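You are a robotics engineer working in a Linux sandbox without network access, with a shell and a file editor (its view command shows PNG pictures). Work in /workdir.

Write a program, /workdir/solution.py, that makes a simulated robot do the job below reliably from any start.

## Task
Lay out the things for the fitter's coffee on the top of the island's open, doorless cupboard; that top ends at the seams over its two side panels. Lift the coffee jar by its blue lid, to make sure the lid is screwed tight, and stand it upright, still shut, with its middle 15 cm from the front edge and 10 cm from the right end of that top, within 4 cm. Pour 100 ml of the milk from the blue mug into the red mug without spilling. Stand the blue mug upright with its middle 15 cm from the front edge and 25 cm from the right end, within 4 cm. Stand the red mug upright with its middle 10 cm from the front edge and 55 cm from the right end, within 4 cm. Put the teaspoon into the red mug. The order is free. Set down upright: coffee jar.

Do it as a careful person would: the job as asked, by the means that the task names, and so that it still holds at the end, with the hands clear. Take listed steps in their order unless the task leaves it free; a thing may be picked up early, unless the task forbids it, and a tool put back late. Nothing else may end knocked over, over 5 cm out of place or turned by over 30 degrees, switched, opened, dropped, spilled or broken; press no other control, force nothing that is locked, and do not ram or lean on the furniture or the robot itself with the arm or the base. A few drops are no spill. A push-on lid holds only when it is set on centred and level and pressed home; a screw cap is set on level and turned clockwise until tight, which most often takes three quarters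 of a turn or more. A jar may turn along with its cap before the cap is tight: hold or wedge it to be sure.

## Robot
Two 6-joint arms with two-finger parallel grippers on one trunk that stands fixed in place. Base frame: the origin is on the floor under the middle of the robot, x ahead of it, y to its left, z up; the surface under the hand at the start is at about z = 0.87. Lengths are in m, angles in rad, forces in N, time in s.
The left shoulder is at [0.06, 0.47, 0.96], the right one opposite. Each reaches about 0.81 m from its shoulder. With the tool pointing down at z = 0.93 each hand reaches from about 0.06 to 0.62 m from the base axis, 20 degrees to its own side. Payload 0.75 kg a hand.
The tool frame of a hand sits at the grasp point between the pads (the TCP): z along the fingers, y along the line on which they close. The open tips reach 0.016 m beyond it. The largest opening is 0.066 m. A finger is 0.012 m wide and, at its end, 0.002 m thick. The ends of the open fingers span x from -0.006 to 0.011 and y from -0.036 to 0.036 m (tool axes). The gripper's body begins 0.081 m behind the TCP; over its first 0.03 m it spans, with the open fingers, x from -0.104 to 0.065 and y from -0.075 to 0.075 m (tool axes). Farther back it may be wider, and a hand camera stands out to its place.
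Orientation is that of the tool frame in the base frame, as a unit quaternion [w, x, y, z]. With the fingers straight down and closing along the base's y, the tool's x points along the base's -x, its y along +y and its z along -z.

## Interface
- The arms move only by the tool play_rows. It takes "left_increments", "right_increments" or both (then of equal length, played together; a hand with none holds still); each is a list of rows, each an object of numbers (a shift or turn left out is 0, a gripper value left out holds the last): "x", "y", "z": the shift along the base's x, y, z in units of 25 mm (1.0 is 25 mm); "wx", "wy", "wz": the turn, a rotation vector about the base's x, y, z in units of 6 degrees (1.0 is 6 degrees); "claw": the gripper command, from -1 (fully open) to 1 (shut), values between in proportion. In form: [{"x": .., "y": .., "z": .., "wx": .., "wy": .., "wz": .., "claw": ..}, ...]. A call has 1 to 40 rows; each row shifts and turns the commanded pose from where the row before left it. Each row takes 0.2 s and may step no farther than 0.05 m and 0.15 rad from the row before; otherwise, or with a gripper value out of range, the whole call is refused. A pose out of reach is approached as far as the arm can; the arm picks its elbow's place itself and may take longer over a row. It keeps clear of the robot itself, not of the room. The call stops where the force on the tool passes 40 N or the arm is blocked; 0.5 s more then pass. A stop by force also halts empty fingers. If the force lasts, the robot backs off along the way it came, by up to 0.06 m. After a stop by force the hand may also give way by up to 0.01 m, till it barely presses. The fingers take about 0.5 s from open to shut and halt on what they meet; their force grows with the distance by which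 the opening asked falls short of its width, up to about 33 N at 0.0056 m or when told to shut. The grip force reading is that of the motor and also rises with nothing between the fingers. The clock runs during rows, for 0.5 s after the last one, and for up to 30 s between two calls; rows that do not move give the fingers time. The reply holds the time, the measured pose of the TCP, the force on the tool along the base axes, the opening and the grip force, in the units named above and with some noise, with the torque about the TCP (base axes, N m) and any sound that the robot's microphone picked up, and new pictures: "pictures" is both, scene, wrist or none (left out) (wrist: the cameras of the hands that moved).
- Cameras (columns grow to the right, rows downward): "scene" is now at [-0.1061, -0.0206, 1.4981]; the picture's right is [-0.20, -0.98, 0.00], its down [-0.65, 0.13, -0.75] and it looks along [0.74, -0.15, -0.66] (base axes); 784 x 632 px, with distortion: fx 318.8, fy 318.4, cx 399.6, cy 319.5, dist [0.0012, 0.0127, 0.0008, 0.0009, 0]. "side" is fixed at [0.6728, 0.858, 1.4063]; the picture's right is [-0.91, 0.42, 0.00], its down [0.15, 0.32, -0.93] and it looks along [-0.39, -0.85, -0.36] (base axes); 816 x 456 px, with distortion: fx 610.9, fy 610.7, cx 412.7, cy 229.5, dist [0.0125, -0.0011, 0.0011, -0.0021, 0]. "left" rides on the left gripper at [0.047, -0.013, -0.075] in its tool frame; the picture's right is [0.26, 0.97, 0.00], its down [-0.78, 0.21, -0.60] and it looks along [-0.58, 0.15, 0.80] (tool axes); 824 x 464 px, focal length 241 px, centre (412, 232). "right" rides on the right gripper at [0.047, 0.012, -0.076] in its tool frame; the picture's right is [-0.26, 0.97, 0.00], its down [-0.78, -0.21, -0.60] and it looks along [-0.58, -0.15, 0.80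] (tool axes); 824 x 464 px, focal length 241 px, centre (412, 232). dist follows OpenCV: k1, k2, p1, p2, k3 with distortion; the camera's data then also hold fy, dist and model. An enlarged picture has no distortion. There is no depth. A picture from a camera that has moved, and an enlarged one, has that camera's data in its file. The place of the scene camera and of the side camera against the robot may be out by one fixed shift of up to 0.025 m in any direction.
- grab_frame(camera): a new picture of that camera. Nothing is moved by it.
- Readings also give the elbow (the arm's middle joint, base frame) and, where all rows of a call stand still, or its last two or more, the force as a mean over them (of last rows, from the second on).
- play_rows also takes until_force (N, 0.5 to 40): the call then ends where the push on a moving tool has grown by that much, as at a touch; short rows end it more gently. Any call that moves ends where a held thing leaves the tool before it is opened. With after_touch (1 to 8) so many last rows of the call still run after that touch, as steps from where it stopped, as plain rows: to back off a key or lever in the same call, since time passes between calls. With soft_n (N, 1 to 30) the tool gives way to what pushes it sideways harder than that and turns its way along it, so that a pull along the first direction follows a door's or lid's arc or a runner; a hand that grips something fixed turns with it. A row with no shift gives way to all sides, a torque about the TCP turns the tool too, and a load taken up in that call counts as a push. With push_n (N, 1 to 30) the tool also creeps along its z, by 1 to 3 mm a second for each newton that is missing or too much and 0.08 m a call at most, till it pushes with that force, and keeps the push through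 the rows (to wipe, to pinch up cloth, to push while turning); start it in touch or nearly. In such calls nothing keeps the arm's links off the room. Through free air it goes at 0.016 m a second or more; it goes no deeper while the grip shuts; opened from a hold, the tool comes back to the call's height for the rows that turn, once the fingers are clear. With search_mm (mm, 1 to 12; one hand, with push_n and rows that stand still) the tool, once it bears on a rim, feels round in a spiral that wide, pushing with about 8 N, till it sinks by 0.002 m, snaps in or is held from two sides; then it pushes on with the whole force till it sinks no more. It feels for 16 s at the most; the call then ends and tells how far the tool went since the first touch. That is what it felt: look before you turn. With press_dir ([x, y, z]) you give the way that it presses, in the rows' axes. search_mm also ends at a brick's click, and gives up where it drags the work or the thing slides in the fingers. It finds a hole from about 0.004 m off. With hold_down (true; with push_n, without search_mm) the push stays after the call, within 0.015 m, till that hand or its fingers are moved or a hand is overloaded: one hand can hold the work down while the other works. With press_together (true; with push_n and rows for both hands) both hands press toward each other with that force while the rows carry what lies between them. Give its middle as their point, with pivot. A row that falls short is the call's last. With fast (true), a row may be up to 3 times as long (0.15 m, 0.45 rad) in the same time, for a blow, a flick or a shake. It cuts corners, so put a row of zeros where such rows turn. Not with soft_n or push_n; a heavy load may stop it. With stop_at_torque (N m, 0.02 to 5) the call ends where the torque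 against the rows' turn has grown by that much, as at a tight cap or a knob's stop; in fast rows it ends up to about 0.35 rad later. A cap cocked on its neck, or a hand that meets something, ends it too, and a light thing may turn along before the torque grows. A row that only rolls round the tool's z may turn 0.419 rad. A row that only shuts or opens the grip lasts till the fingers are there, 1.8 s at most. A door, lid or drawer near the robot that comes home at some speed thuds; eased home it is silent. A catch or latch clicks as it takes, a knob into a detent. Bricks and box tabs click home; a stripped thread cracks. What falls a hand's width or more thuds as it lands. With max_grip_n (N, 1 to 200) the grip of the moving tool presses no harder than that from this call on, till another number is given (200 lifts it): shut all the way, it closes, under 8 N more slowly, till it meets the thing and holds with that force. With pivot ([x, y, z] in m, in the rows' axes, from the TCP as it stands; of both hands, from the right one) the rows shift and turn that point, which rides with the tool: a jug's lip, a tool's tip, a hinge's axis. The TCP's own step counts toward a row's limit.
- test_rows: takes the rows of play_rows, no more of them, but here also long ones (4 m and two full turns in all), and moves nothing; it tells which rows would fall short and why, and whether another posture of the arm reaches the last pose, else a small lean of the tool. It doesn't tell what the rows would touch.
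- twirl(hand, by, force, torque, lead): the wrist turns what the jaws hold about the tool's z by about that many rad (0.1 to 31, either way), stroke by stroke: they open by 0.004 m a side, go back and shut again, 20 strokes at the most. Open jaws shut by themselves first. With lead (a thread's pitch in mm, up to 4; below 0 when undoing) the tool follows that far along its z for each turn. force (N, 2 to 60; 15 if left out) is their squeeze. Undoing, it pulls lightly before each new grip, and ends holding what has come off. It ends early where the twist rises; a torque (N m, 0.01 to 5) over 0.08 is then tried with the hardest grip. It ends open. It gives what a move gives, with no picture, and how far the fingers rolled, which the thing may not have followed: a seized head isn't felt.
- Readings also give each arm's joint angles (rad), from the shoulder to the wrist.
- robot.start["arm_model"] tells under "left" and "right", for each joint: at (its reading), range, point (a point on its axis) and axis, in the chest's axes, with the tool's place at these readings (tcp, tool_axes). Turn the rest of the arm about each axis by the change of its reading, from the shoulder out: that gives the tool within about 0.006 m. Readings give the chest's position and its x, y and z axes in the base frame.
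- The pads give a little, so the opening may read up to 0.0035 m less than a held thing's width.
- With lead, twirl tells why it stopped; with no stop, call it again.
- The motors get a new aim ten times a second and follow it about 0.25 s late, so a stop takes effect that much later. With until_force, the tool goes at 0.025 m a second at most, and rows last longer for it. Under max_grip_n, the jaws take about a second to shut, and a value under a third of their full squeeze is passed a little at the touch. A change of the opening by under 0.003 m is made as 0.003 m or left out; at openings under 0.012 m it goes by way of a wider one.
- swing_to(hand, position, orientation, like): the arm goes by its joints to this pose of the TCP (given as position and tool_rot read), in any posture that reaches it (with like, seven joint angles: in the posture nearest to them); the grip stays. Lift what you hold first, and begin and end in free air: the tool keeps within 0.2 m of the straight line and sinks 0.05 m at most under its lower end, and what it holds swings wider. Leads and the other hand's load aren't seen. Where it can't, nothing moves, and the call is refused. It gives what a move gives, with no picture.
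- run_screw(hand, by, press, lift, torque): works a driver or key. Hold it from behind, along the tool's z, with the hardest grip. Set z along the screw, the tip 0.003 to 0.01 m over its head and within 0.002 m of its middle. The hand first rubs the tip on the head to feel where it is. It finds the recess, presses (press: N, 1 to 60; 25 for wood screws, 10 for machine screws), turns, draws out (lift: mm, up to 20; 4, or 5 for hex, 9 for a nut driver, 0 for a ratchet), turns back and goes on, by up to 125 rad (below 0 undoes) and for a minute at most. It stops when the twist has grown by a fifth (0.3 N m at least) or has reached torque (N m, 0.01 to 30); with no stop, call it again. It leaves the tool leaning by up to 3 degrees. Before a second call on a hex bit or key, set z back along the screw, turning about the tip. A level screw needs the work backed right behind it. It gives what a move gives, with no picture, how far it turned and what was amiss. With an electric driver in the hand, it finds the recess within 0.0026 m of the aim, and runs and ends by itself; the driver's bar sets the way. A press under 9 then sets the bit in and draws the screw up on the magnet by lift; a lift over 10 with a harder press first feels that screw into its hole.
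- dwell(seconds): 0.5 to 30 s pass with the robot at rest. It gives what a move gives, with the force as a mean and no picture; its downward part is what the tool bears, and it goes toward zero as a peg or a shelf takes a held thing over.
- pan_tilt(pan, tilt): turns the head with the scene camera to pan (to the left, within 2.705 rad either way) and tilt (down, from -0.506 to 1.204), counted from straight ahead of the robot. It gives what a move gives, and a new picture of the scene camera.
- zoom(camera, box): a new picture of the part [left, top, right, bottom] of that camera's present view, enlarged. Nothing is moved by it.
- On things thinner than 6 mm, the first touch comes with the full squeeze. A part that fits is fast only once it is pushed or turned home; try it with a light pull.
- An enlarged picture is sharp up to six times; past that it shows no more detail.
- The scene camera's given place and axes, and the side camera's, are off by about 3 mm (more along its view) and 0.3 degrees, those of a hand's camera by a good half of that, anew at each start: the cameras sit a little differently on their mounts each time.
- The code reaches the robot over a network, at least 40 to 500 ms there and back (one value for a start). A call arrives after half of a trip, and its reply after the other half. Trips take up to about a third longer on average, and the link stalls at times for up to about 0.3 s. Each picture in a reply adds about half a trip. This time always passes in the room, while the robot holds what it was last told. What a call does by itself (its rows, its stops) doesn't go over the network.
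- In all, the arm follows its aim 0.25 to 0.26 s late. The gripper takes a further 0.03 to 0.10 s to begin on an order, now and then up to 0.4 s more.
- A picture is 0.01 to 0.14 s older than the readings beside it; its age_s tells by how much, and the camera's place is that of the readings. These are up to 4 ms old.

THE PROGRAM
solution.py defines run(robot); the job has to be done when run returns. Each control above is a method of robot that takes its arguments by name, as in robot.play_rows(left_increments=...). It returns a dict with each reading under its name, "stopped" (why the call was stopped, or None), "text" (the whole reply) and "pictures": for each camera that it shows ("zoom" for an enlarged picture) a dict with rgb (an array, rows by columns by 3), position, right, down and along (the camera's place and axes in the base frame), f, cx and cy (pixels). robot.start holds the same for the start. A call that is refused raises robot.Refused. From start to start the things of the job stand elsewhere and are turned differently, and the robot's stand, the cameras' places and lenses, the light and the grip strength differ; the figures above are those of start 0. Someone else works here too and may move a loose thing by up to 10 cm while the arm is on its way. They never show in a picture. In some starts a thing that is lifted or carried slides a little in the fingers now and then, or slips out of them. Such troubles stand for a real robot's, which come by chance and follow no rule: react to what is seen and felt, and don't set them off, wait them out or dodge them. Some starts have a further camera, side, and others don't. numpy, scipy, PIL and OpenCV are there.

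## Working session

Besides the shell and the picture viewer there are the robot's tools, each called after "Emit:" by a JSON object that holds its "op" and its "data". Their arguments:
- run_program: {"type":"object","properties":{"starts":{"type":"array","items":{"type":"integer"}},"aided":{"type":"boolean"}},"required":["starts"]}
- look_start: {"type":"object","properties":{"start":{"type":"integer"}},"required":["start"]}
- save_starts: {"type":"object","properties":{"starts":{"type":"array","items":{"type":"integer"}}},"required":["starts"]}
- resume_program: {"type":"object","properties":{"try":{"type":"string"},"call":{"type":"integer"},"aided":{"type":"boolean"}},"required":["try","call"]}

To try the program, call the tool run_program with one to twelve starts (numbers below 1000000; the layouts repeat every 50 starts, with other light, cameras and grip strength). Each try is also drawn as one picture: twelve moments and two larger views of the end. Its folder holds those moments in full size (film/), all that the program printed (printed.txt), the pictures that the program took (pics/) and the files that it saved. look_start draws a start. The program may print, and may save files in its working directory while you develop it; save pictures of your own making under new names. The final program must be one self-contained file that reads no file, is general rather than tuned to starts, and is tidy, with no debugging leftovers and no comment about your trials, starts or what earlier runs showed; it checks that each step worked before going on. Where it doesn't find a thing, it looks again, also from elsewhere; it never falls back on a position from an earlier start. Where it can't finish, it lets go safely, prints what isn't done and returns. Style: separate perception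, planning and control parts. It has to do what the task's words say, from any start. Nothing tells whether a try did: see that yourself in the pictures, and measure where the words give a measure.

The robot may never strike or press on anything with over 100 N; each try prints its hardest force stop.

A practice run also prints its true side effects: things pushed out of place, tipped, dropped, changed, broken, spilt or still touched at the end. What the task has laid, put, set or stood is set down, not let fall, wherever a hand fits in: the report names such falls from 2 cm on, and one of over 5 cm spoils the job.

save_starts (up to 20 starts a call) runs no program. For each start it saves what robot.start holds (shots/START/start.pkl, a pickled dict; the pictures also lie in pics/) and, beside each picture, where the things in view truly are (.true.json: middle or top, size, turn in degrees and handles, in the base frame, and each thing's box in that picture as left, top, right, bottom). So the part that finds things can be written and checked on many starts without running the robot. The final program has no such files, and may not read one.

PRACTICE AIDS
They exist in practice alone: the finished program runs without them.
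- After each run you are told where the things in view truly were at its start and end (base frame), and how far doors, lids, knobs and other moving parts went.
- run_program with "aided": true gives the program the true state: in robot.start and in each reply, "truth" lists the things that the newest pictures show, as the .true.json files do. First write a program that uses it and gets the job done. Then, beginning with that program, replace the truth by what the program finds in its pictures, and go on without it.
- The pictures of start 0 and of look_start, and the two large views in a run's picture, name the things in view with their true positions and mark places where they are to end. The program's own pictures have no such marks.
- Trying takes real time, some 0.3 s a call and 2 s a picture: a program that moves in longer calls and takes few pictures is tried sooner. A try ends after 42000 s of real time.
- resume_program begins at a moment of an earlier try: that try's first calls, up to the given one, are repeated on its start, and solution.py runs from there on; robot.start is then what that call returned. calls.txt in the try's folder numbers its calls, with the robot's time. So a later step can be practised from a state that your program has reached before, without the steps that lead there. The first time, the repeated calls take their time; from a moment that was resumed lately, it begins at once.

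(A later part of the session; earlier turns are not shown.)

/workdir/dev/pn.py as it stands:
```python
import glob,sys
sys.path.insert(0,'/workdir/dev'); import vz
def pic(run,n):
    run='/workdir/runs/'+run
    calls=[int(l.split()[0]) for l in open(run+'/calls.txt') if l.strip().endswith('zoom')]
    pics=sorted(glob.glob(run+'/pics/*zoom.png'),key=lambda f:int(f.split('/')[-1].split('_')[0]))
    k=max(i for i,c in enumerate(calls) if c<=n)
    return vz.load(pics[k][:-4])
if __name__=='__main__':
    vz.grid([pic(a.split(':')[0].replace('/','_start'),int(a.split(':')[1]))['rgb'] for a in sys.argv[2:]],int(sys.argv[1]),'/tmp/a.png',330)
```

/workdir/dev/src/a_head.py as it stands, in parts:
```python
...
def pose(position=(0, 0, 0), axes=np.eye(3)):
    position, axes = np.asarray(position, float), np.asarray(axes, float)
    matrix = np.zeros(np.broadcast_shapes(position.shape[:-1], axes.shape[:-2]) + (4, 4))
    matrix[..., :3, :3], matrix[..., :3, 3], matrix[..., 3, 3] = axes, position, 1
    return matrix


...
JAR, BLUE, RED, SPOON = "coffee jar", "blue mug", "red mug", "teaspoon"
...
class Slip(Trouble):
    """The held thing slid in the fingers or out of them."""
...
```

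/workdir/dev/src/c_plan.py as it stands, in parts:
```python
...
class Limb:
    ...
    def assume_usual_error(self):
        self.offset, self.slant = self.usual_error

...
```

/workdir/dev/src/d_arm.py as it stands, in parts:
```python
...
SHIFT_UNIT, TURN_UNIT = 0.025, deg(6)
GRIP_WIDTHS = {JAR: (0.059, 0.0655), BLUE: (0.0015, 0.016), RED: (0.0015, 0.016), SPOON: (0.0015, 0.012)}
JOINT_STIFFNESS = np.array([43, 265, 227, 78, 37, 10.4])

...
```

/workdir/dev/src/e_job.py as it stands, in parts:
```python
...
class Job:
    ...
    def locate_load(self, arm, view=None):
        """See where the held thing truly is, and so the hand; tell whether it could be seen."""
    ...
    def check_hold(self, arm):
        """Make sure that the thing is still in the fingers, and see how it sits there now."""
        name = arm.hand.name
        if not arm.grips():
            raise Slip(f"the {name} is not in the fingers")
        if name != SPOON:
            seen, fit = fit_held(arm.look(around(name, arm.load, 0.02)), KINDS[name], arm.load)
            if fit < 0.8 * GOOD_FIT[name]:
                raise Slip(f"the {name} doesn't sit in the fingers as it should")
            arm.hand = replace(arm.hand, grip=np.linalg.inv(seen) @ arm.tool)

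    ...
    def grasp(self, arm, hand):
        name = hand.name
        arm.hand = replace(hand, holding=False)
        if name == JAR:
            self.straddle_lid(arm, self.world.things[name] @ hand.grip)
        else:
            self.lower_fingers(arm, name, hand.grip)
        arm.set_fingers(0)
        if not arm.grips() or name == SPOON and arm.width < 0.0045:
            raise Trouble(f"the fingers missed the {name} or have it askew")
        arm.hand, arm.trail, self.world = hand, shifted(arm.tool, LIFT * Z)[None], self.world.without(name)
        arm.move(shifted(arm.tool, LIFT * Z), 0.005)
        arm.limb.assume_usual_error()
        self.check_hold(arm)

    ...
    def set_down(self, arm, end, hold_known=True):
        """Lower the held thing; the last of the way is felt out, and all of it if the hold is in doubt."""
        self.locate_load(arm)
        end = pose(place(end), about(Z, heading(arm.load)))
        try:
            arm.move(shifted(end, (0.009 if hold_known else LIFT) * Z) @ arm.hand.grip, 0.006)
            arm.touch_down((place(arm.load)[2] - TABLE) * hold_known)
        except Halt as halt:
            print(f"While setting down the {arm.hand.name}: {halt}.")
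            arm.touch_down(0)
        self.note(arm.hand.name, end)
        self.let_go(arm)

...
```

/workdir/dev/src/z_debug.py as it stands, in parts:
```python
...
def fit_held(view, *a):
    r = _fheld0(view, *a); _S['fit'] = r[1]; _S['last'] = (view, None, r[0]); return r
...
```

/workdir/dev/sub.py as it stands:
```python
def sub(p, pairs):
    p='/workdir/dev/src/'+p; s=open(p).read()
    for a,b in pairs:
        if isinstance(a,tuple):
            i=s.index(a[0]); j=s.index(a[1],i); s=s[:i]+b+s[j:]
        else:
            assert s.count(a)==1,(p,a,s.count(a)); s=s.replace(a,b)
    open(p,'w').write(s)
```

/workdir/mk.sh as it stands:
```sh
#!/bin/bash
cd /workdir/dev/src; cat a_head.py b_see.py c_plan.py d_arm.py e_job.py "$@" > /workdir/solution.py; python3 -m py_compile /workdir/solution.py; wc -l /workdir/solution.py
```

```bash
cd /workdir; python3 - <<'E'
exec(open('/workdir/dev/sub.py').read())
sub('d_arm.py',[('''JOINT_STIFFNESS =''','''SPOON_ON_ITS_SIDE = 0.0045  # a narrower grip has the handle by its faces, not by its edges
JOINT_STIFFNESS =''')])
sub('e_job.py',[('''        if name != SPOON:
            seen, fit = fit_held(''','''        if name == SPOON and arm.width < SPOON_ON_ITS_SIDE:
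            raise Slip("the spoon has rolled over in the fingers")
        if name != SPOON:
            seen, fit = fit_held('''),
('name == SPOON and arm.width < 0.0045:','name == SPOON and arm.width < SPOON_ON_ITS_SIDE:')])
E
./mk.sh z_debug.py
```

```text
2267 /workdir/solution.py
```

Emit:
{"op": "run_program", "data": {"starts": [60,62,64,65,66,69], "aided": true}}

```text
start 60: the program ran to its end; ended at 374 s after 240 calls; force stops 0; side effects: none; picture: runs/031_start60/film.png
truly, at the start (base frame, m): coffee jar middle [0.465, -0.302, 0.951], turned 164.0 degrees; island open cupboard top top [0.4, -0.125, 0.87], turned -90.0 degrees; mug middle [0.412, 0.04, 0.917], turned 0.0 degrees; mug middle [0.405, -0.078, 0.917], turned -156.0 degrees; teaspoon middle [0.299, -0.278, 0.877], turned 68.0 degrees; lid middle [0.465, -0.302, 1.023], turned 164.0 degrees; tool battery middle [0.536, 0.398, 0.908], turned -86.0 degrees; battery two release catch middle [0.542, 0.341, 0.908], turned to -0.0 degrees (shut 0.0, open 12.0); last cleat screw middle [0.57, 0.59, 0.926], slid to 0.0 (shut 0.0, open 0.018)
truly, at the end (base frame, m): coffee jar middle [0.411, -0.35, 0.951], turned 164.0 degrees; island open cupboard top top [0.4, -0.125, 0.87], turned -90.0 degrees; mug middle [0.419, -0.207, 0.917], turned -39.0 degrees; mug middle [0.357, 0.097, 0.917], turned -147.0 degrees; teaspoon middle [0.371, 0.122, 0.937], turned -97.0 degrees; lid middle [0.411, -0.35, 1.023], turned 164.0 degrees; tool battery middle [0.536, 0.398, 0.908], turned -86.0 degrees; last cleat screw middle [0.57, 0.59, 0.926], slid to 0.0 (shut 0.0, open 0.018); battery two release catch middle [0.542, 0.341, 0.908], turned to -0.0 degrees (shut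 0.0, open 12.0); middle cleat screw middle [0.57, 0.71, 0.926], slid to 0.0 (shut 0.0, open 0.018); long spirit level middle [0.599, -0.561, 0.898], turned 92.0 degrees
truly, parts that move: battery two release catch turns from 0 (shut) to 12 (open) degrees: -0 at the start, -0 to -0 on the way, -0 at the end; last cleat screw slides from 0 (shut) to 18 (open) mm: 0 at the start, 0 to 0 on the way, 0 at the end; middle cleat screw slides from 0 (shut) to 18 (open) mm: 0 at the start, 0 to 0 on the way, 0 at the end; cordless drill chuck turns from 0 (shut) to 360 (open) degrees: -0 at the start, -0 to -0 on the way, -0 at the end; cordless drill trigger slides from 0 (shut) to 9 (open) mm: -0 at the start, -0 to -0 on the way, -0 at the end
The coffee things are laid out.

start 62: the program ran to its end; ended at 346 s after 204 calls; force stops 0; side effects: none; picture: runs/031_start62/film.png
truly, at the start (base frame, m): coffee jar middle [0.46, -0.204, 0.951], turned -169.0 degrees; island open cupboard top top [0.4, -0.075, 0.87], turned -90.0 degrees; mug middle [0.446, 0.196, 0.917], turned 138.0 degrees; mug middle [0.441, 0.05, 0.917], turned 88.0 degrees; teaspoon middle [0.362, -0.153, 0.877], turned 111.0 degrees; lid middle [0.46, -0.204, 1.023], turned -169.0 degrees; tool battery middle [0.536, 0.448, 0.908], turned -86.0 degrees; battery two release catch middle [0.542, 0.391, 0.908], turned to -0.0 degrees (shut 0.0, open 12.0); last cleat screw middle [0.57, 0.64, 0.926], slid to 0.0 (shut 0.0, open 0.018); cordless drill middle [0.652, 0.468, 0.903], turned -86.0 degrees; cordless drill trigger middle [0.664, 0.441, 0.902], slid to -0.0 (shut 0.0, open 0.009)
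truly, at the end (base frame, m): coffee jar middle [0.41, -0.3, 0.951], turned -169.0 degrees; island open cupboard top top [0.4, -0.075, 0.87], turned -90.0 degrees; mug middle [0.414, -0.158, 0.917], turned -65.0 degrees; mug middle [0.364, 0.154, 0.917], turned 93.0 degrees; teaspoon middle [0.387, 0.133, 0.941], turned 143.0 degrees; lid middle [0.41, -0.3, 1.023], turned -169.0 degrees; tool battery middle [0.536, 0.448, 0.908], turned -86.0 degrees; battery two release catch middle [0.542, 0.391, 0.908], turned to -0.0 degrees (shut 0.0, open 12.0); long spirit level middle [0.599, -0.512, 0.898], turned 92.0 degrees
truly, parts that move: battery two release catch turns from 0 (shut) to 12 (open) degrees: -0 at the start, -0 to -0 on the way, -0 at the end; last cleat screw slides from 0 (shut) to 18 (open) mm: 0 at the start, 0 to 0 on the way, 0 at the end; cordless drill trigger slides from 0 (shut) to 9 (open) mm: -0 at the start, -0 to -0 on the way, -0 at the end; cordless drill chuck turns from 0 (shut) to 360 (open) degrees: -0 at the start, -0 to -0 on the way, -0 at the end
The coffee things are laid out.

start 64: the program ran to its end; ended at 453 s after 246 calls; force stops 0; side effects: none; picture: runs/031_start64/film.png
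truly, at the start (base frame, m): coffee jar middle [0.503, -0.152, 0.951], turned 169.0 degrees; island open cupboard top top [0.4, -0.025, 0.87], turned -90.0 degrees; mug middle [0.411, 0.238, 0.917], turned 53.0 degrees; mug middle [0.449, 0.085, 0.917], turned 14.0 degrees; teaspoon middle [0.338, -0.08, 0.877], turned -72.0 degrees; lid middle [0.503, -0.152, 1.023], turned 169.0 degrees
truly, at the end (base frame, m): coffee jar middle [0.412, -0.254, 0.951], turned 179.0 degrees; island open cupboard top top [0.4, -0.025, 0.87], turned -90.0 degrees; mug middle [0.419, -0.113, 0.917], turned -48.0 degrees; mug middle [0.358, 0.204, 0.917], turned 106.0 degrees; teaspoon middle [0.363, 0.166, 0.94], turned 103.0 degrees; lid middle [0.412, -0.254, 1.023], turned 179.0 degrees; tool battery middle [0.536, 0.498, 0.908], turned -86.0 degrees; battery two release catch middle [0.542, 0.441, 0.908], turned to -0.0 degrees (shut 0.0, open 12.0); last cleat screw middle [0.57, 0.69, 0.926], slid to 0.0 (shut 0.0, open 0.018); long spirit level middle [0.599, -0.462, 0.898], turned 92.0 degrees
truly, parts that move: battery two release catch turns from 0 (shut) to 12 (open) degrees: -0 at the start, -0 to -0 on the way, -0 at the end; last cleat screw slides from 0 (shut) to 18 (open) mm: 0 at the start, 0 to 0 on the way, 0 at the end; cordless drill trigger slides from 0 (shut) to 9 (open) mm: -0 at the start, -0 to -0 on the way, -0 at the end; cordless drill chuck turns from 0 (shut) to 360 (open) degrees: -0 at the start, -0 to -0 on the way, -0 at the end
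While putting the spoon into the red mug: the teaspoon may have been moved.
The coffee things are laid out.

start 65: the program ran to its end; ended at 349 s after 181 calls; force stops 0; side effects: none; picture: runs/031_start65/film.png
truly, at the start (base frame, m): coffee jar middle [0.438, -0.148, 0.951], turned 30.0 degrees; island open cupboard top top [0.4, -0.025, 0.87], turned -90.0 degrees; mug middle [0.449, 0.2, 0.917], turned -48.0 degrees; mug middle [0.428, 0.037, 0.917], turned 156.0 degrees; teaspoon middle [0.304, -0.118, 0.877], turned -83.0 degrees; lid middle [0.438, -0.148, 1.023], turned 30.0 degrees
truly, at the end (base frame, m): coffee jar middle [0.407, -0.25, 0.951], turned 11.0 degrees; island open cupboard top top [0.4, -0.025, 0.87], turned -90.0 degrees; mug middle [0.417, -0.104, 0.917], turned 0.0 degrees; mug middle [0.352, 0.212, 0.917], turned 75.0 degrees; teaspoon middle [0.366, 0.195, 0.938], turned 164.0 degrees; lid middle [0.407, -0.25, 1.023], turned 11.0 degrees; tool battery middle [0.536, 0.498, 0.908], turned -86.0 degrees; battery two release catch middle [0.542, 0.441, 0.908], turned to -0.0 degrees (shut 0.0, open 12.0); long spirit level middle [0.599, -0.462, 0.898], turned 92.0 degrees
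truly, parts that move: battery two release catch turns from 0 (shut) to 12 (open) degrees: -0 at the start, -0 to -0 on the way, -0 at the end; last cleat screw slides from 0 (shut) to 18 (open) mm: 0 at the start, 0 to 0 on the way, 0 at the end; cordless drill trigger slides from 0 (shut) to 9 (open) mm: -0 at the start, -0 to -0 on the way, -0 at the end; cordless drill chuck turns from 0 (shut) to 360 (open) degrees: -0 at the start, -0 to -0 on the way, -0 at the end
The coffee things are laid out.

start 66: the program ran to its end; ended at 1091 s after 509 calls; force stops 0; side effects: spoon on the floor; picture: runs/031_start66/film.png
truly, at the start (base frame, m): coffee jar middle [0.495, -0.243, 0.951], turned -133.0 degrees; island open cupboard top top [0.4, -0.125, 0.87], turned -90.0 degrees; mug middle [0.402, 0.09, 0.917], turned 180.0 degrees; mug middle [0.46, -0.083, 0.917], turned 165.0 degrees; teaspoon middle [0.308, -0.201, 0.877], turned 122.0 degrees; lid middle [0.495, -0.243, 1.023], turned -133.0 degrees; tool battery middle [0.536, 0.398, 0.908], turned -86.0 degrees; battery two release catch middle [0.542, 0.341, 0.908], turned to -0.0 degrees (shut 0.0, open 12.0); last cleat screw middle [0.57, 0.59, 0.926], slid to 0.0 (shut 0.0, open 0.018); middle cleat screw middle [0.57, 0.71, 0.926], slid to 0.0 (shut 0.0, open 0.018)
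truly, at the end (base frame, m): coffee jar middle [0.407, -0.352, 0.951], turned -150.0 degrees; island open cupboard top top [0.4, -0.125, 0.87], turned -90.0 degrees; mug middle [0.412, -0.208, 0.917], turned -84.0 degrees; mug middle [0.354, 0.107, 0.917], turned 136.0 degrees; teaspoon middle [0.297, 0.134, 0.007], turned -61.0 degrees; lid middle [0.407, -0.352, 1.023], turned -150.0 degrees; tool battery middle [0.536, 0.398, 0.908], turned -86.0 degrees; last cleat screw middle [0.57, 0.59, 0.926], slid to 0.0 (shut 0.0, open 0.018); battery two release catch middle [0.542, 0.341, 0.908], turned to -0.0 degrees (shut 0.0, open 12.0); long spirit level middle [0.599, -0.562, 0.898], turned 92.0 degrees; middle cleat screw middle [0.57, 0.71, 0.926], slid to 0.0 (shut 0.0, open 0.018)
truly, parts that move: battery two release catch turns from 0 (shut) to 12 (open) degrees: -0 at the start, -0 to -0 on the way, -0 at the end; last cleat screw slides from 0 (shut) to 18 (open) mm: 0 at the start, 0 to 0 on the way, 0 at the end; middle cleat screw slides from 0 (shut) to 18 (open) mm: 0 at the start, 0 to 0 on the way, 0 at the end; cordless drill chuck turns from 0 (shut) to 360 (open) degrees: -0 at the start, -0 to -0 on the way, -0 at the end; cordless drill trigger slides from 0 (shut) to 9 (open) mm: -0 at the start, -0 to -0 on the way, -0 at the end; cordless drill direction switch slides from 0 (shut) to 14 (open) mm: 0 at the start, 0 to 0 on the way, 0 at the end
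While standing the red mug in its place: there is no clear way for the blue mug.
While laying the spoon ready: the teaspoon slipped out of the fingers.
While laying the spoon ready: the teaspoon is not in the fingers.
While putting the spoon into the red mug: a thing can't be found.
While putting the spoon into the red mug: a thing can't be found.
While putting the spoon into the red mug: a thing can't be found.
While putting the spoon into the red mug: a thing can't be found.
While putting the spoon into the red mug: a thing can't be found.
While putting the spoon into the red mug: a thing can't be found.
While putting the spoon into the red mug: a thing can't be found.
While putting the spoon into the red mug: a thing can't be found.
While putting the spoon into the red mug: a thing can't be found.
While putting the spoon into the red mug: a thing can't be found.
Not done: putting the spoon into the red mug.

start 69: the program ran to its end; ended at 354 s after 225 calls; force stops 0; side effects: none; picture: runs/031_start69/film.png
truly, at the start (base frame, m): coffee jar middle [0.5, -0.255, 0.951], turned -109.0 degrees; island open cupboard top top [0.4, -0.125, 0.87], turned -90.0 degrees; mug middle [0.374, 0.101, 0.917], turned 0.0 degrees; mug middle [0.388, -0.014, 0.917], turned -173.0 degrees; teaspoon middle [0.314, -0.099, 0.877], turned 180.0 degrees; lid middle [0.5, -0.255, 1.023], turned -109.0 degrees; tool battery middle [0.536, 0.398, 0.908], turned -86.0 degrees; battery two release catch middle [0.542, 0.341, 0.908], turned to -0.0 degrees (shut 0.0, open 12.0); last cleat screw middle [0.57, 0.59, 0.926], slid to 0.0 (shut 0.0, open 0.018)
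truly, at the end (base frame, m): coffee jar middle [0.412, -0.354, 0.951], turned -124.0 degrees; island open cupboard top top [0.4, -0.125, 0.87], turned -90.0 degrees; mug middle [0.418, -0.216, 0.917], turned -73.0 degrees; mug middle [0.356, 0.094, 0.917], turned -173.0 degrees; teaspoon middle [0.389, 0.107, 0.939], turned -148.0 degrees; lid middle [0.412, -0.354, 1.023], turned -124.0 degrees; tool battery middle [0.536, 0.398, 0.908], turned -86.0 degrees; last cleat screw middle [0.57, 0.59, 0.926], slid to 0.0 (shut 0.0, open 0.018); battery two release catch middle [0.542, 0.341, 0.908], turned to -0.0 degrees (shut 0.0, open 12.0); long spirit level middle [0.599, -0.561, 0.898], turned 92.0 degrees; middle cleat screw middle [0.57, 0.71, 0.926], slid to 0.0 (shut 0.0, open 0.018)
truly, parts that move: battery two release catch turns from 0 (shut) to 12 (open) degrees: -0 at the start, -0 to -0 on the way, -0 at the end; last cleat screw slides from 0 (shut) to 18 (open) mm: 0 at the start, 0 to 0 on the way, 0 at the end; middle cleat screw slides from 0 (shut) to 18 (open) mm: 0 at the start, 0 to 0 on the way, 0 at the end; cordless drill trigger slides from 0 (shut) to 9 (open) mm: -0 at the start, -0 to -0 on the way, -0 at the end; cordless drill chuck turns from 0 (shut) to 360 (open) degrees: -0 at the start, -0 to -0 on the way, -0 at the end
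The coffee things are laid out.
```

```bash
cd /workdir; cut -c1-190 runs/031_start66/log.txt | head -120 | grep -v "lid in tool"
```

```text
[4 t7] top [ 250. -458.  870.] 0.0 dz 6.9
[5 t7] survey coffee[233 207]0 blue[159 538]180 red[215 360]165 teaspoon[ 43 251]121
[5 t7] PLAN right coffee jar Put lean 9 az 90 end [150. 100.]
[8 t15]  sight coffee 0.96 off [12.2  9.1  0.8] slant [ 1.3 -0.2 -0. ] head 0
[11 t20]  sight coffee 0.99 off [12.   9.2  0.6] slant [ 1.8 -0.5 -0. ] head 0
[14 t23]  sight coffee 0.99 off [11.7 10.   0.6] slant [ 1.2 -1.3 -0. ] head 0
[16 t25]  sight coffee 0.99 off [11.7 10.1  0.5] slant [ 1.3 -1.1 -0. ] head 0
[20 t28]  sight coffee 1.00 off [11.  10.7  0.4] slant [ 1.3 -0.9 -0. ] head 0
[22 t30]  sight coffee 0.99 off [11.6 10.3  1.1] slant [ 1.6 -1.  -0. ] head 0
[23 t32]  shut w 64.5 shift [0.2 0.2 0.1]
[25 t34]  hold 0.98 w 64.5 moved [-0.1  0.1 -0.7] [ 0.4 -0.4 -0.1]
[27 t37]  hold 1.00 w 64.5 moved [ 0.2 -0.  -0.1] [ 0.  -0.5 -0. ]
[30 t41]  hold 1.00 w 64.5 moved [-0.  -0.3  0.1] [-0.7  0.1  0.1]
[32 t43]  locate True 0.79 off [ 9.1 11.8  4. ] slant [ 1.3 -0.7 -0. ] tilt 1.3
[38 t50]  touch exp 8.3 went 10.6 calls 5
[43 t58] survey blue[159 538]180 red[215 360]165 teaspoon[ 44 250]121 coffee[146  98]0
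[43 t58] PLAN right red mug Put lean 10 az 117 end [ 58. 470.]
[46 t70]  sight red 0.89 off [ 9.  12.1  0.7] slant [ 0.4 -0.5 -0. ] head 165
[51 t77]   move right [1.1 1.4 2. ] [ 0.2  0.  -2.5] [-0.3  0.6 -2.1] [-0.9 -1.3 -1.8] [-0.3 -1.8 -1.8]
[52 t77]  sight red 0.98 off [ 9.  11.5  0.7] slant [ 0.6 -0.6 -0. ] head 165
[54 t81]  shut w 4.7 shift [ 0.2  0.7 -1. ]
[56 t83]  hold 0.80 w 4.7 moved [-1.6  1.7 -0.9] [-0.1  1.3 -0. ]
[58 t88]  hold 0.80 w 4.7 moved [-0.1  0.1 -0. ] [-0.2  0.2 -0. ]
[60 t88]  locate True 0.54 off [ 8.6 11.4  0.3] slant [ 0.8 -0.2 -0. ] tilt 0.7
[65 t96]  touch exp 7.0 went 6.8 calls 4
[70 t108] survey blue[159 538]175 teaspoon[ 44 250]121 coffee[146  98]0 red[ 57 468]-175
[70 t108] PLAN left blue mug Put lean 10 az -78 end [228. 510.]
[73 t116]  sight blue 1.00 off [11.  17.8 -2.7] slant [ 1.9 -0.4  0. ] head -180
[76 t120]  sight blue 1.00 off [11.7 15.8 -1.4] slant [ 2.1 -0.2  0. ] head 180
[78 t125]  shut w 5.3 shift [-0.6  0.1 -2. ]
[80 t126]  hold 0.79 w 5.3 moved [-0.6  3.3 -5.2] [ 3.2 -0.   0.6]
[80 t126] PRINT While standing the red mug in its place: there is no clear way for the blue mug.
[80 t126] RECOVER [('blue mug', True, 0.0053), (None, False, 0.0657)] fit 0.79
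[83 t130]  locate True 0.79 off [12.1 14.   0.3] slant [ 2.2 -0.4 -0. ] tilt 0.3
[91 t139]  touch exp 0.0 went 11.8 calls 7
[96 t150] survey teaspoon[ 44 250]121 coffee[146  98]0 red[ 57 468]-175 blue[166 537]180
[96 t150] PLAN left blue mug Put lean 20 az -127 end [228. 530.]
[99 t158]  sight blue 0.88 off [14.2 14.1 -0.9] slant [4.3 0.1 0. ] head 180
[101 t162]  sight blue 0.88 off [13.9 13.8 -0.6] slant [ 4.3 -0.   0. ] head 180
[104 t167]  shut w 5.9 shift [-1.3 -1.3  2.2]
[106 t169]  hold 0.71 w 5.9 moved [-0.5  0.3  3.1] [-1.8 -1.1  0.6]
[108 t172]  hold 0.53 w 5.9 moved [ 0.1  0.  -0.1] [-0.2  0.   0.1]
[110 t172]  locate True 0.69 off [13.3 13.1  2.1] slant [4.  0.3 0. ] tilt 1.0
[115 t180]  touch exp 5.8 went 7.2 calls 4
[120 t191] survey teaspoon[ 44 250]121 coffee[146  98]0 red[ 57 468]-175 blue[225 530]-135
[120 t191] PLAN left red mug Put lean 0 az -80 end [106.7 543.3]
[123 t199]  sight red 0.92 off [16.3 16.4  2. ] slant [2.9 0.4 0. ] head 180
[125 t202]  sight red 0.88 off [15.9 16.1  1.8] slant [2.4 0.7 0. ] head -175
[129 t209]  shut w 5.0 shift [0.4 0.2 1.6]
[131 t210]  hold 0.71 w 5.0 moved [0.1 0.6 2.5] [-0.4  0.5 -0. ]
[133 t214]  hold 0.70 w 5.0 moved [-0.2 -0.4 19.2] [-1.2  0.1 -0.1]
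[135 t214]  locate True 0.74 off [14.1 15.9  0.2] slant [3.7 0.7 0. ] tilt 0.8
[138 t220]  touch exp 10.4 went 3.5 calls 2
[143 t230] survey teaspoon[ 44 250]121 coffee[146  98]0 blue[225 530]-135 red[106 542]135
[143 t230] PLAN right teaspoon Put lean 0 az 180 end [109. 350.]
[146 t238]  sight teaspoon 0.80 off [12.  10.2  0.7] slant [ 0.6 -0.6 -0. ] head 123
[149 t243]  sight teaspoon 0.76 off [12.3  8.8  0.7] slant [ 0.6 -0.6 -0. ] head 123
[156 t252]  touch exp 13.2 went 15.1 calls 5
[160 t256]   move right [-0.3 -0.7 -2.1] [1.  1.9 1.9] [-0.3 -2.1  0. ] [ 0.1 -0.6  0. ]
[161 t257]  shut w 6.2 shift [1.5 1.8 0.4]
[162 t259]  hold 0.76 w 7.7 moved [0. 0. 0.] [0. 0. 0.]
[163 t260] STOPPED stopped in row 1 (right hand): the held thing left the tool; the commanded pose  [[0.267, 0.509, 1.161], [0.317, -0.212, 0.91]]
[163 t260] PRINT While laying the spoon ready: the teaspoon slipped out of the fingers.
[163 t260] RECOVER [(None, False, 0.066), ('teaspoon', True, 0.0)] fit 0.76
[168 t270] survey coffee[146  98]0 blue[225 530]-135 red[106 542]135 teaspoon[ 48 248]120
[168 t270] PLAN right teaspoon Put lean 0 az 180 end [109. 350.]
[171 t278]  sight teaspoon 0.79 off [13.2 10.9  0.7] slant [ 0.6 -0.6 -0. ] head 122
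[173 t282]  sight teaspoon 0.73 off [13.7 10.4  0.7] slant [ 0.6 -0.6 -0. ] head 121
[179 t291]  touch exp 13.5 went 15.4 calls 4
[184 t295]   move right [ 0.5  0.6 -1.9] [1.4 1.  1. ] [-1.5 -1.3 -0.7] [-0.8 -0.5  1. ] [ 0.7 -0.5  1.2]
[185 t297]  shut w 5.9 shift [0.4 0.2 0.3]
[186 t299] PRINT While laying the spoon ready: the teaspoon is not in the fingers.
[186 t299] RECOVER [(None, False, 0.066), ('teaspoon', True, 0.0015)] fit 0.73
[189 t304] SOUND ['heard: thud']
[203 t341] survey coffee[146  98]0 blue[225 530]-135 red[106 542]135
[216 t374] survey coffee[146  98]0 blue[224 530]-135 red[106 542]135
[219 t380]  sight blue 0.91 off [13.3 14.  -0.2] slant [4.1 0.  0. ] head -135
[220 t386]  level 43.2 plain 0.74 ml 139
[220 t386]  level 42.7 plain 0.87 ml 137
[220 t386] GAUGE all 137.72368543181688 blue 137.72368543181688 red 0.0
[233 t418] survey coffee[146  98]0 blue[224 530]-135 red[106 542]135
[233 t418] PLAN left blue mug Pour lean 10 az -117 end 70.0
[236 t424]  sight blue 0.85 off [14.4 14.4  1.6] slant [ 3.7 -0.4 -0. ] head -135
[240 t430]  sight blue 0.86 off [14.1 14.3  2.5] slant [ 3.6 -0.1  0. ] head -135
[242 t434]  shut w 5.0 shift [ 0.9 -0.7 -1.3]
[244 t436]  hold 0.80 w 5.0 moved [-1.6 -1.5  0.8] [0.9 0.3 0.2]
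[244 t436]   path z [ 34  89 127 128 129 130 131 133 137 143 154 129] tilt [ 2 10 15 18 23 28 32 35 37 40 41 42]
[246 t444]  hold 0.82 w 5.0 moved [-0.1  0.   0.2] [-0.2  0.2 -0. ]
[248 t444]  locate True 0.67 off [13.7 13.8 -5.6] slant [ 3.6  1.  -0.8] tilt 41.2
[252 t450]  locate True 0.66 off [13.2 14.1 -4.7] slant [ 3.5  1.  -0.8] tilt 42.2
[252 t450]   path z [113 114 117 121 126 132 135 135 135] tilt [44 50 56 62 68 74 78 78 78]
[254 t456]  FULL want 78.2 read 78.1 seen 77.1 q 0.68 d [ 8.   3.7 -1.2] [76, 0]
[254 t456]   path z [131 118 113 117] tilt [73 58 43 34]
[255 t460]   path z [132 136 121 109 101  93  87  82  35] tilt [36 35 31 27 22 16 10  4  0]
[257 t466]  hold 0.75 w 5.0 moved [ 0.  -0.2 -0.3] [ 0.1 -0.   0. ]
[259 t466]  locate False 0.34 off [13.2 14.1 -4.7] slant [ 3.5  1.  -0.8] tilt 1.3
[262 t472]  touch exp 10.3 went 1.5 calls 2
[279 t516] survey coffee[146  98]0 red[106 542]135 blue[ 53 449]-125
[282 t522]  sight blue 0.90 off [15.8 16.3  3.2] slant [ 3.6 -0.8 -0. ] head -125
[283 t529]  level 18.5 plain 0.70 ml 46
[283 t529]  level 17.5 plain 0.67 ml 42
[286 t534]  sight red 0.86 off [14.4 14.9  2. ] slant [ 3.9 -0.4 -0. ] head 135
[287 t540]  level 32.5 plain 0.71 ml 98
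[287 t540]  level 32.2 plain 0.64 ml 97
[287 t540] GAUGE all 137.72368543181688 blue 40.18164315094366 red 97.54204228087322
[300 t572] survey coffee[146  98]0 red[106 543]135 blue[ 53 449]-125
[300 t572] PLAN right blue mug Put lean 0 az 80 end [150.  259.5]
[303 t579]  sight blue 0.83 off [ 8.  12.8  2.1] slant [-0.6 -0.5 -0. ] head -125
[306 t584]  sight blue 0.83 off [ 8.1 13.3  1.5] slant [-0.2 -0.6 -0. ] head -125
[311 t590]   move right [-1.5 -1.4 -3. ] [-0.7 -1.2 -3.5] [1.7 2.3 2.5] [0.5 1.2 1.6] [ 0.9 -0.2  0.6]
[312 t592]  shut w 4.7 shift [-0.7 -0.2 -2.4]
[314 t594]  hold 0.75 w 4.7 moved [ 1.2 -0.9 -0.4] [ 0.3 -0.5  0. ]
[316 t599]  hold 0.76 w 4.3 moved [-1.3  0.2  1.1] [0.2 2.1 0. ]
[318 t599]  locate True 0.78 off [ 9.9 10.5  1.1] slant [ 0.4 -0.8 -0. ] tilt 3.0
```

View /workdir/runs/031_start66/film.png

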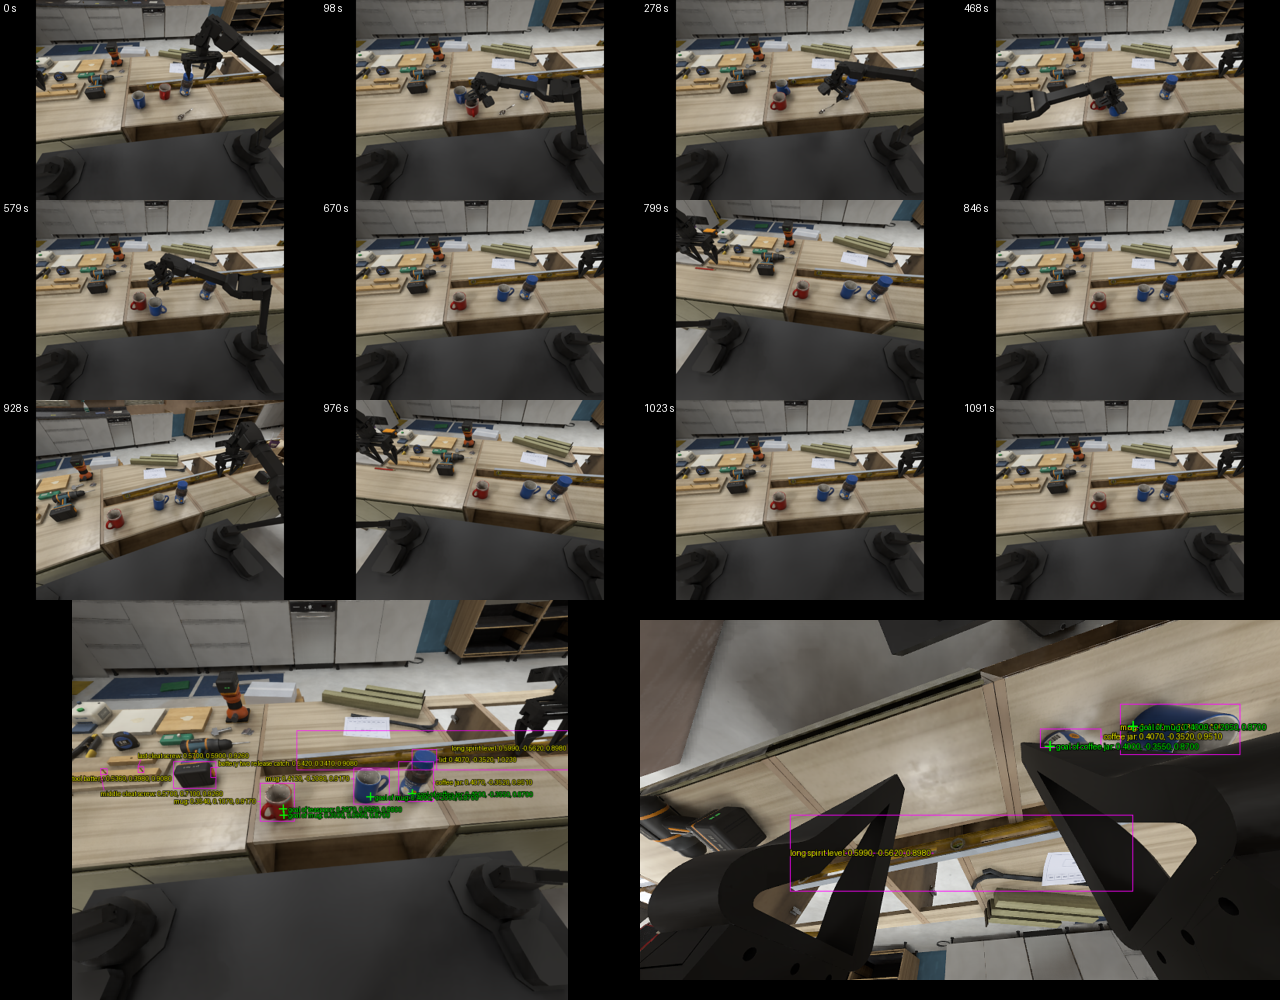

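```bash
cd /workdir; sed -n '158,166p;183,192p' runs/031_start66/calls.txt | cut -c1-250; ls runs/031_start66/film | head -30; python3 dev/pn.py 2 031/66:171 031/66:173
```

```text
158 254.0 s play_rows
159 254.9 s play_rows
160 255.9 s play_rows
161 257.4 s play_rows
162 259.2 s play_rows
163 260.3 s play_rows
164 261.2 s play_rows
165 262.7 s play_rows
166 264.8 s play_rows
183 294.4 s play_rows
184 295.4 s play_rows
185 296.9 s play_rows
186 298.6 s play_rows
187 299.6 s play_rows
188 301.9 s play_rows
189 304.1 s play_rows
190 309.2 s play_rows
191 309.4 s zoom
192 312.4 s pan_tilt
00_0s.png
01_98s.png
02_278s.png
03_468s.png
04_579s.png
05_670s.png
06_799s.png
07_846s.png
08_928s.png
09_976s.png
10_1023s.png
11_1091s.png
```

View /tmp/a.png

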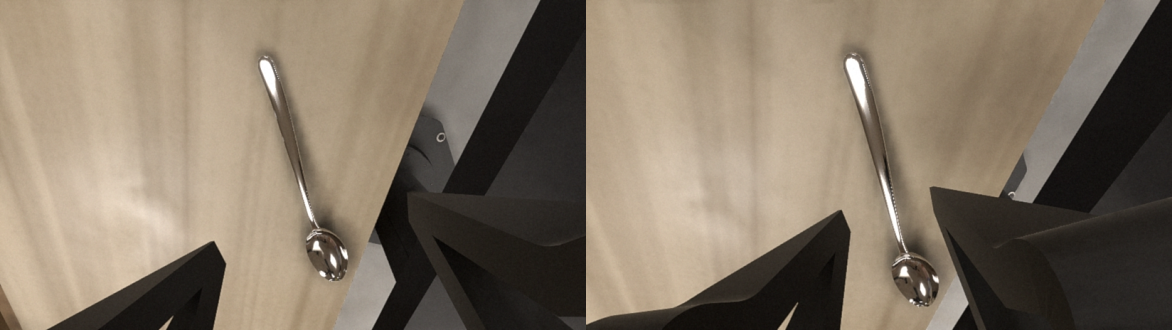

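```bash
cd /workdir; python3 - <<'E'
exec(open('/workdir/dev/sub.py').read())
sub('d_arm.py',[('SPOON: (0.0015, 0.012)}','SPOON: (0.0006, 0.012)}')])
sub('e_job.py',[('''        self.locate_load(arm)
        end = pose(''','''        if not self.locate_load(arm):
            arm.limb.assume_usual_error()
        end = pose(''')])
E
./mk.sh z_debug.py; for f in runs/031*/log.txt; do echo "== $f"; grep -hE "GAUGE|FULL|force|STOPPED|locate False|HELD|standing|MOVED" $f | grep -v "red 0.0" | cut -c1-150 | head -14; done; grep -h "RECOVER" runs/0[23]*/log.txt | grep -oE "\('teaspoon', True, [0-9.]+\)" | sort | uniq -c | head
```

```text
2268 /workdir/solution.py
== runs/031_start60/log.txt
[25 t29] MOVED blue[131 489]-0 red[159 378]-155 teaspoon[ 36 176]64
[59 t72]  locate False 0.44 off [-11.8 -19.5   2. ] slant [-0.5 -0.5 -0. ] tilt 0.2
[111 t158]  locate False 0.70 off [ -7.7 -19.4  -0.8] slant [ 2.8  3.  -0. ] tilt 0.3
[149 t221]  FULL want 75.6 read 76.0 seen 76.2 q 0.62 d [-1.5 -1.1  2. ] [76, 0]
[154 t229]  locate False 0.37 off [ -7.6 -17.8  -1.5] slant [-0.6 -0.4 -0.2] tilt 1.0
[171 t270] GAUGE all 148.6846879750406 blue 47.68698526910987 red 100.99770270593072
[225 t345]  HELD fit 0.58 swing [ 0. -3.  0.] tilt 72 true 76
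[239 t374]  standing 80 1.00
[239 t374]  standing 80 1.00
== runs/031_start62/log.txt
[84 t128]  locate False 0.64 off [ -5.  -13.9   0.3] slant [-0.2  1.  -0. ] tilt 0.5
[118 t188]  FULL want 73.2 read 73.9 seen 75.8 q 0.64 d [ 8.9 -3.  11.5] [75, 0]
[123 t197]  locate False 0.33 off [ -8.9 -19.9  -8.7] slant [ 1.7 -5.6  0.1] tilt 0.9
[139 t237] GAUGE all 159.68343286862344 blue 49.99870957158606 red 109.68472329703738
[192 t316]  HELD fit 0.56 swing [-0.   7.5 -0. ] tilt 82 true 80
[203 t346]  standing 330 0.78
[203 t346]  standing 330 1.00
== runs/031_start64/log.txt
[83 t134]  locate False 0.38 off [-3.6 13.6  2.1] slant [-1.4  0.  -0. ] tilt 0.7
[112 t187]  locate False 0.53 off [-3.6 13.6  2.1] slant [-1.4  0.  -0. ] tilt 0.3
[149 t257]  FULL want 74.0 read 74.6 seen 75.1 q 0.63 d [-3.9 -2.8  2.8] [75, 0]
[154 t266]  locate False 0.33 off [ 3.2 15.7 -3. ] slant [-1.5 -1.   0.5] tilt 0.9
[170 t309] GAUGE all 155.85349761330275 blue 51.849353018797956 red 104.0041445945048
[235 t426]  HELD fit 0.46 swing [0. 0. 0.] tilt 75 true 76
[245 t452]  standing 280 0.45
[245 t452]  standing 280 0.89
== runs/031_start65/log.txt
[96 t175]  FULL want 73.6 read 73.9 seen 74.1 q 0.60 d [ 2.4 -1.7  2.3] [74, 0]
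[101 t184]  locate False 0.39 off [ 19. -14.  -4.] slant [-0.1 -0.9 -0.2] tilt 1.2
[117 t228] GAUGE all 157.7678936558447 blue 52.312189481418855 red 105.45570417442583
[170 t318]  HELD fit 0.64 swing [0. 0. 0.] tilt 75 true 74
[180 t348]  standing 355 0.80
[180 t348]  standing 0 1.00
== runs/031_start66/log.txt
[80 t126] PRINT While standing the red mug in its place: there is no clear way for the blue mug.
[163 t260] STOPPED stopped in row 1 (right hand): the held thing left the tool; the commanded pose  [[0.267, 0.509, 1.161], [0.317, -0.212, 0.91]]
[254 t456]  FULL want 78.2 read 78.1 seen 77.1 q 0.68 d [ 8.   3.7 -1.2] [76, 0]
[259 t466]  locate False 0.34 off [13.2 14.1 -4.7] slant [ 3.5  1.  -0.8] tilt 1.3
[287 t540] GAUGE all 137.72368543181688 blue 40.18164315094366 red 97.54204228087322
[343 t661]  standing 45 0.22
[343 t661]  standing 275 0.17
[360 t704]  standing 160 0.25
[360 t704]  standing 275 0.17
[377 t748]  standing 195 0.24
[377 t748]  standing 275 0.17
[394 t792]  standing 195 0.20
[394 t792]  standing 275 0.17
[411 t836]  standing 185 0.19
== runs/031_start69/log.txt
[54 t68]  locate False 0.46 off [-18.9   8.1   1.9] slant [ 0.5 -2.2 -0. ] tilt 0.2
[109 t151]  locate False 0.64 off [-23.3  16.1   2.3] slant [3.3 0.2 0. ] tilt 0.1
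[144 t211]  FULL want 77.8 read 78.1 seen 77.3 q 0.65 d [19.8  2.3 -5.8] [79, 0]
[165 t260] GAUGE all 139.1512433158252 blue 38.45763077201221 red 100.693612543813
[214 t328]  HELD fit 0.60 swing [ 0.  -1.5 -0. ] tilt 73 true 75
[224 t354]  standing 25 1.00
[224 t354]  standing 30 1.00
      7 ('teaspoon', True, 0.0)
      1 ('teaspoon', True, 0.0015)
      1 ('teaspoon', True, 0.0016)
      1 ('teaspoon', True, 0.0017)
      2 ('teaspoon', True, 0.002)
      1 ('teaspoon', True, 0.0064)
      1 ('teaspoon', True, 0.0068)
      1 ('teaspoon', True, 0.0074)
      1 ('teaspoon', True, 0.0077)
      1 ('teaspoon', True, 0.0078)
```

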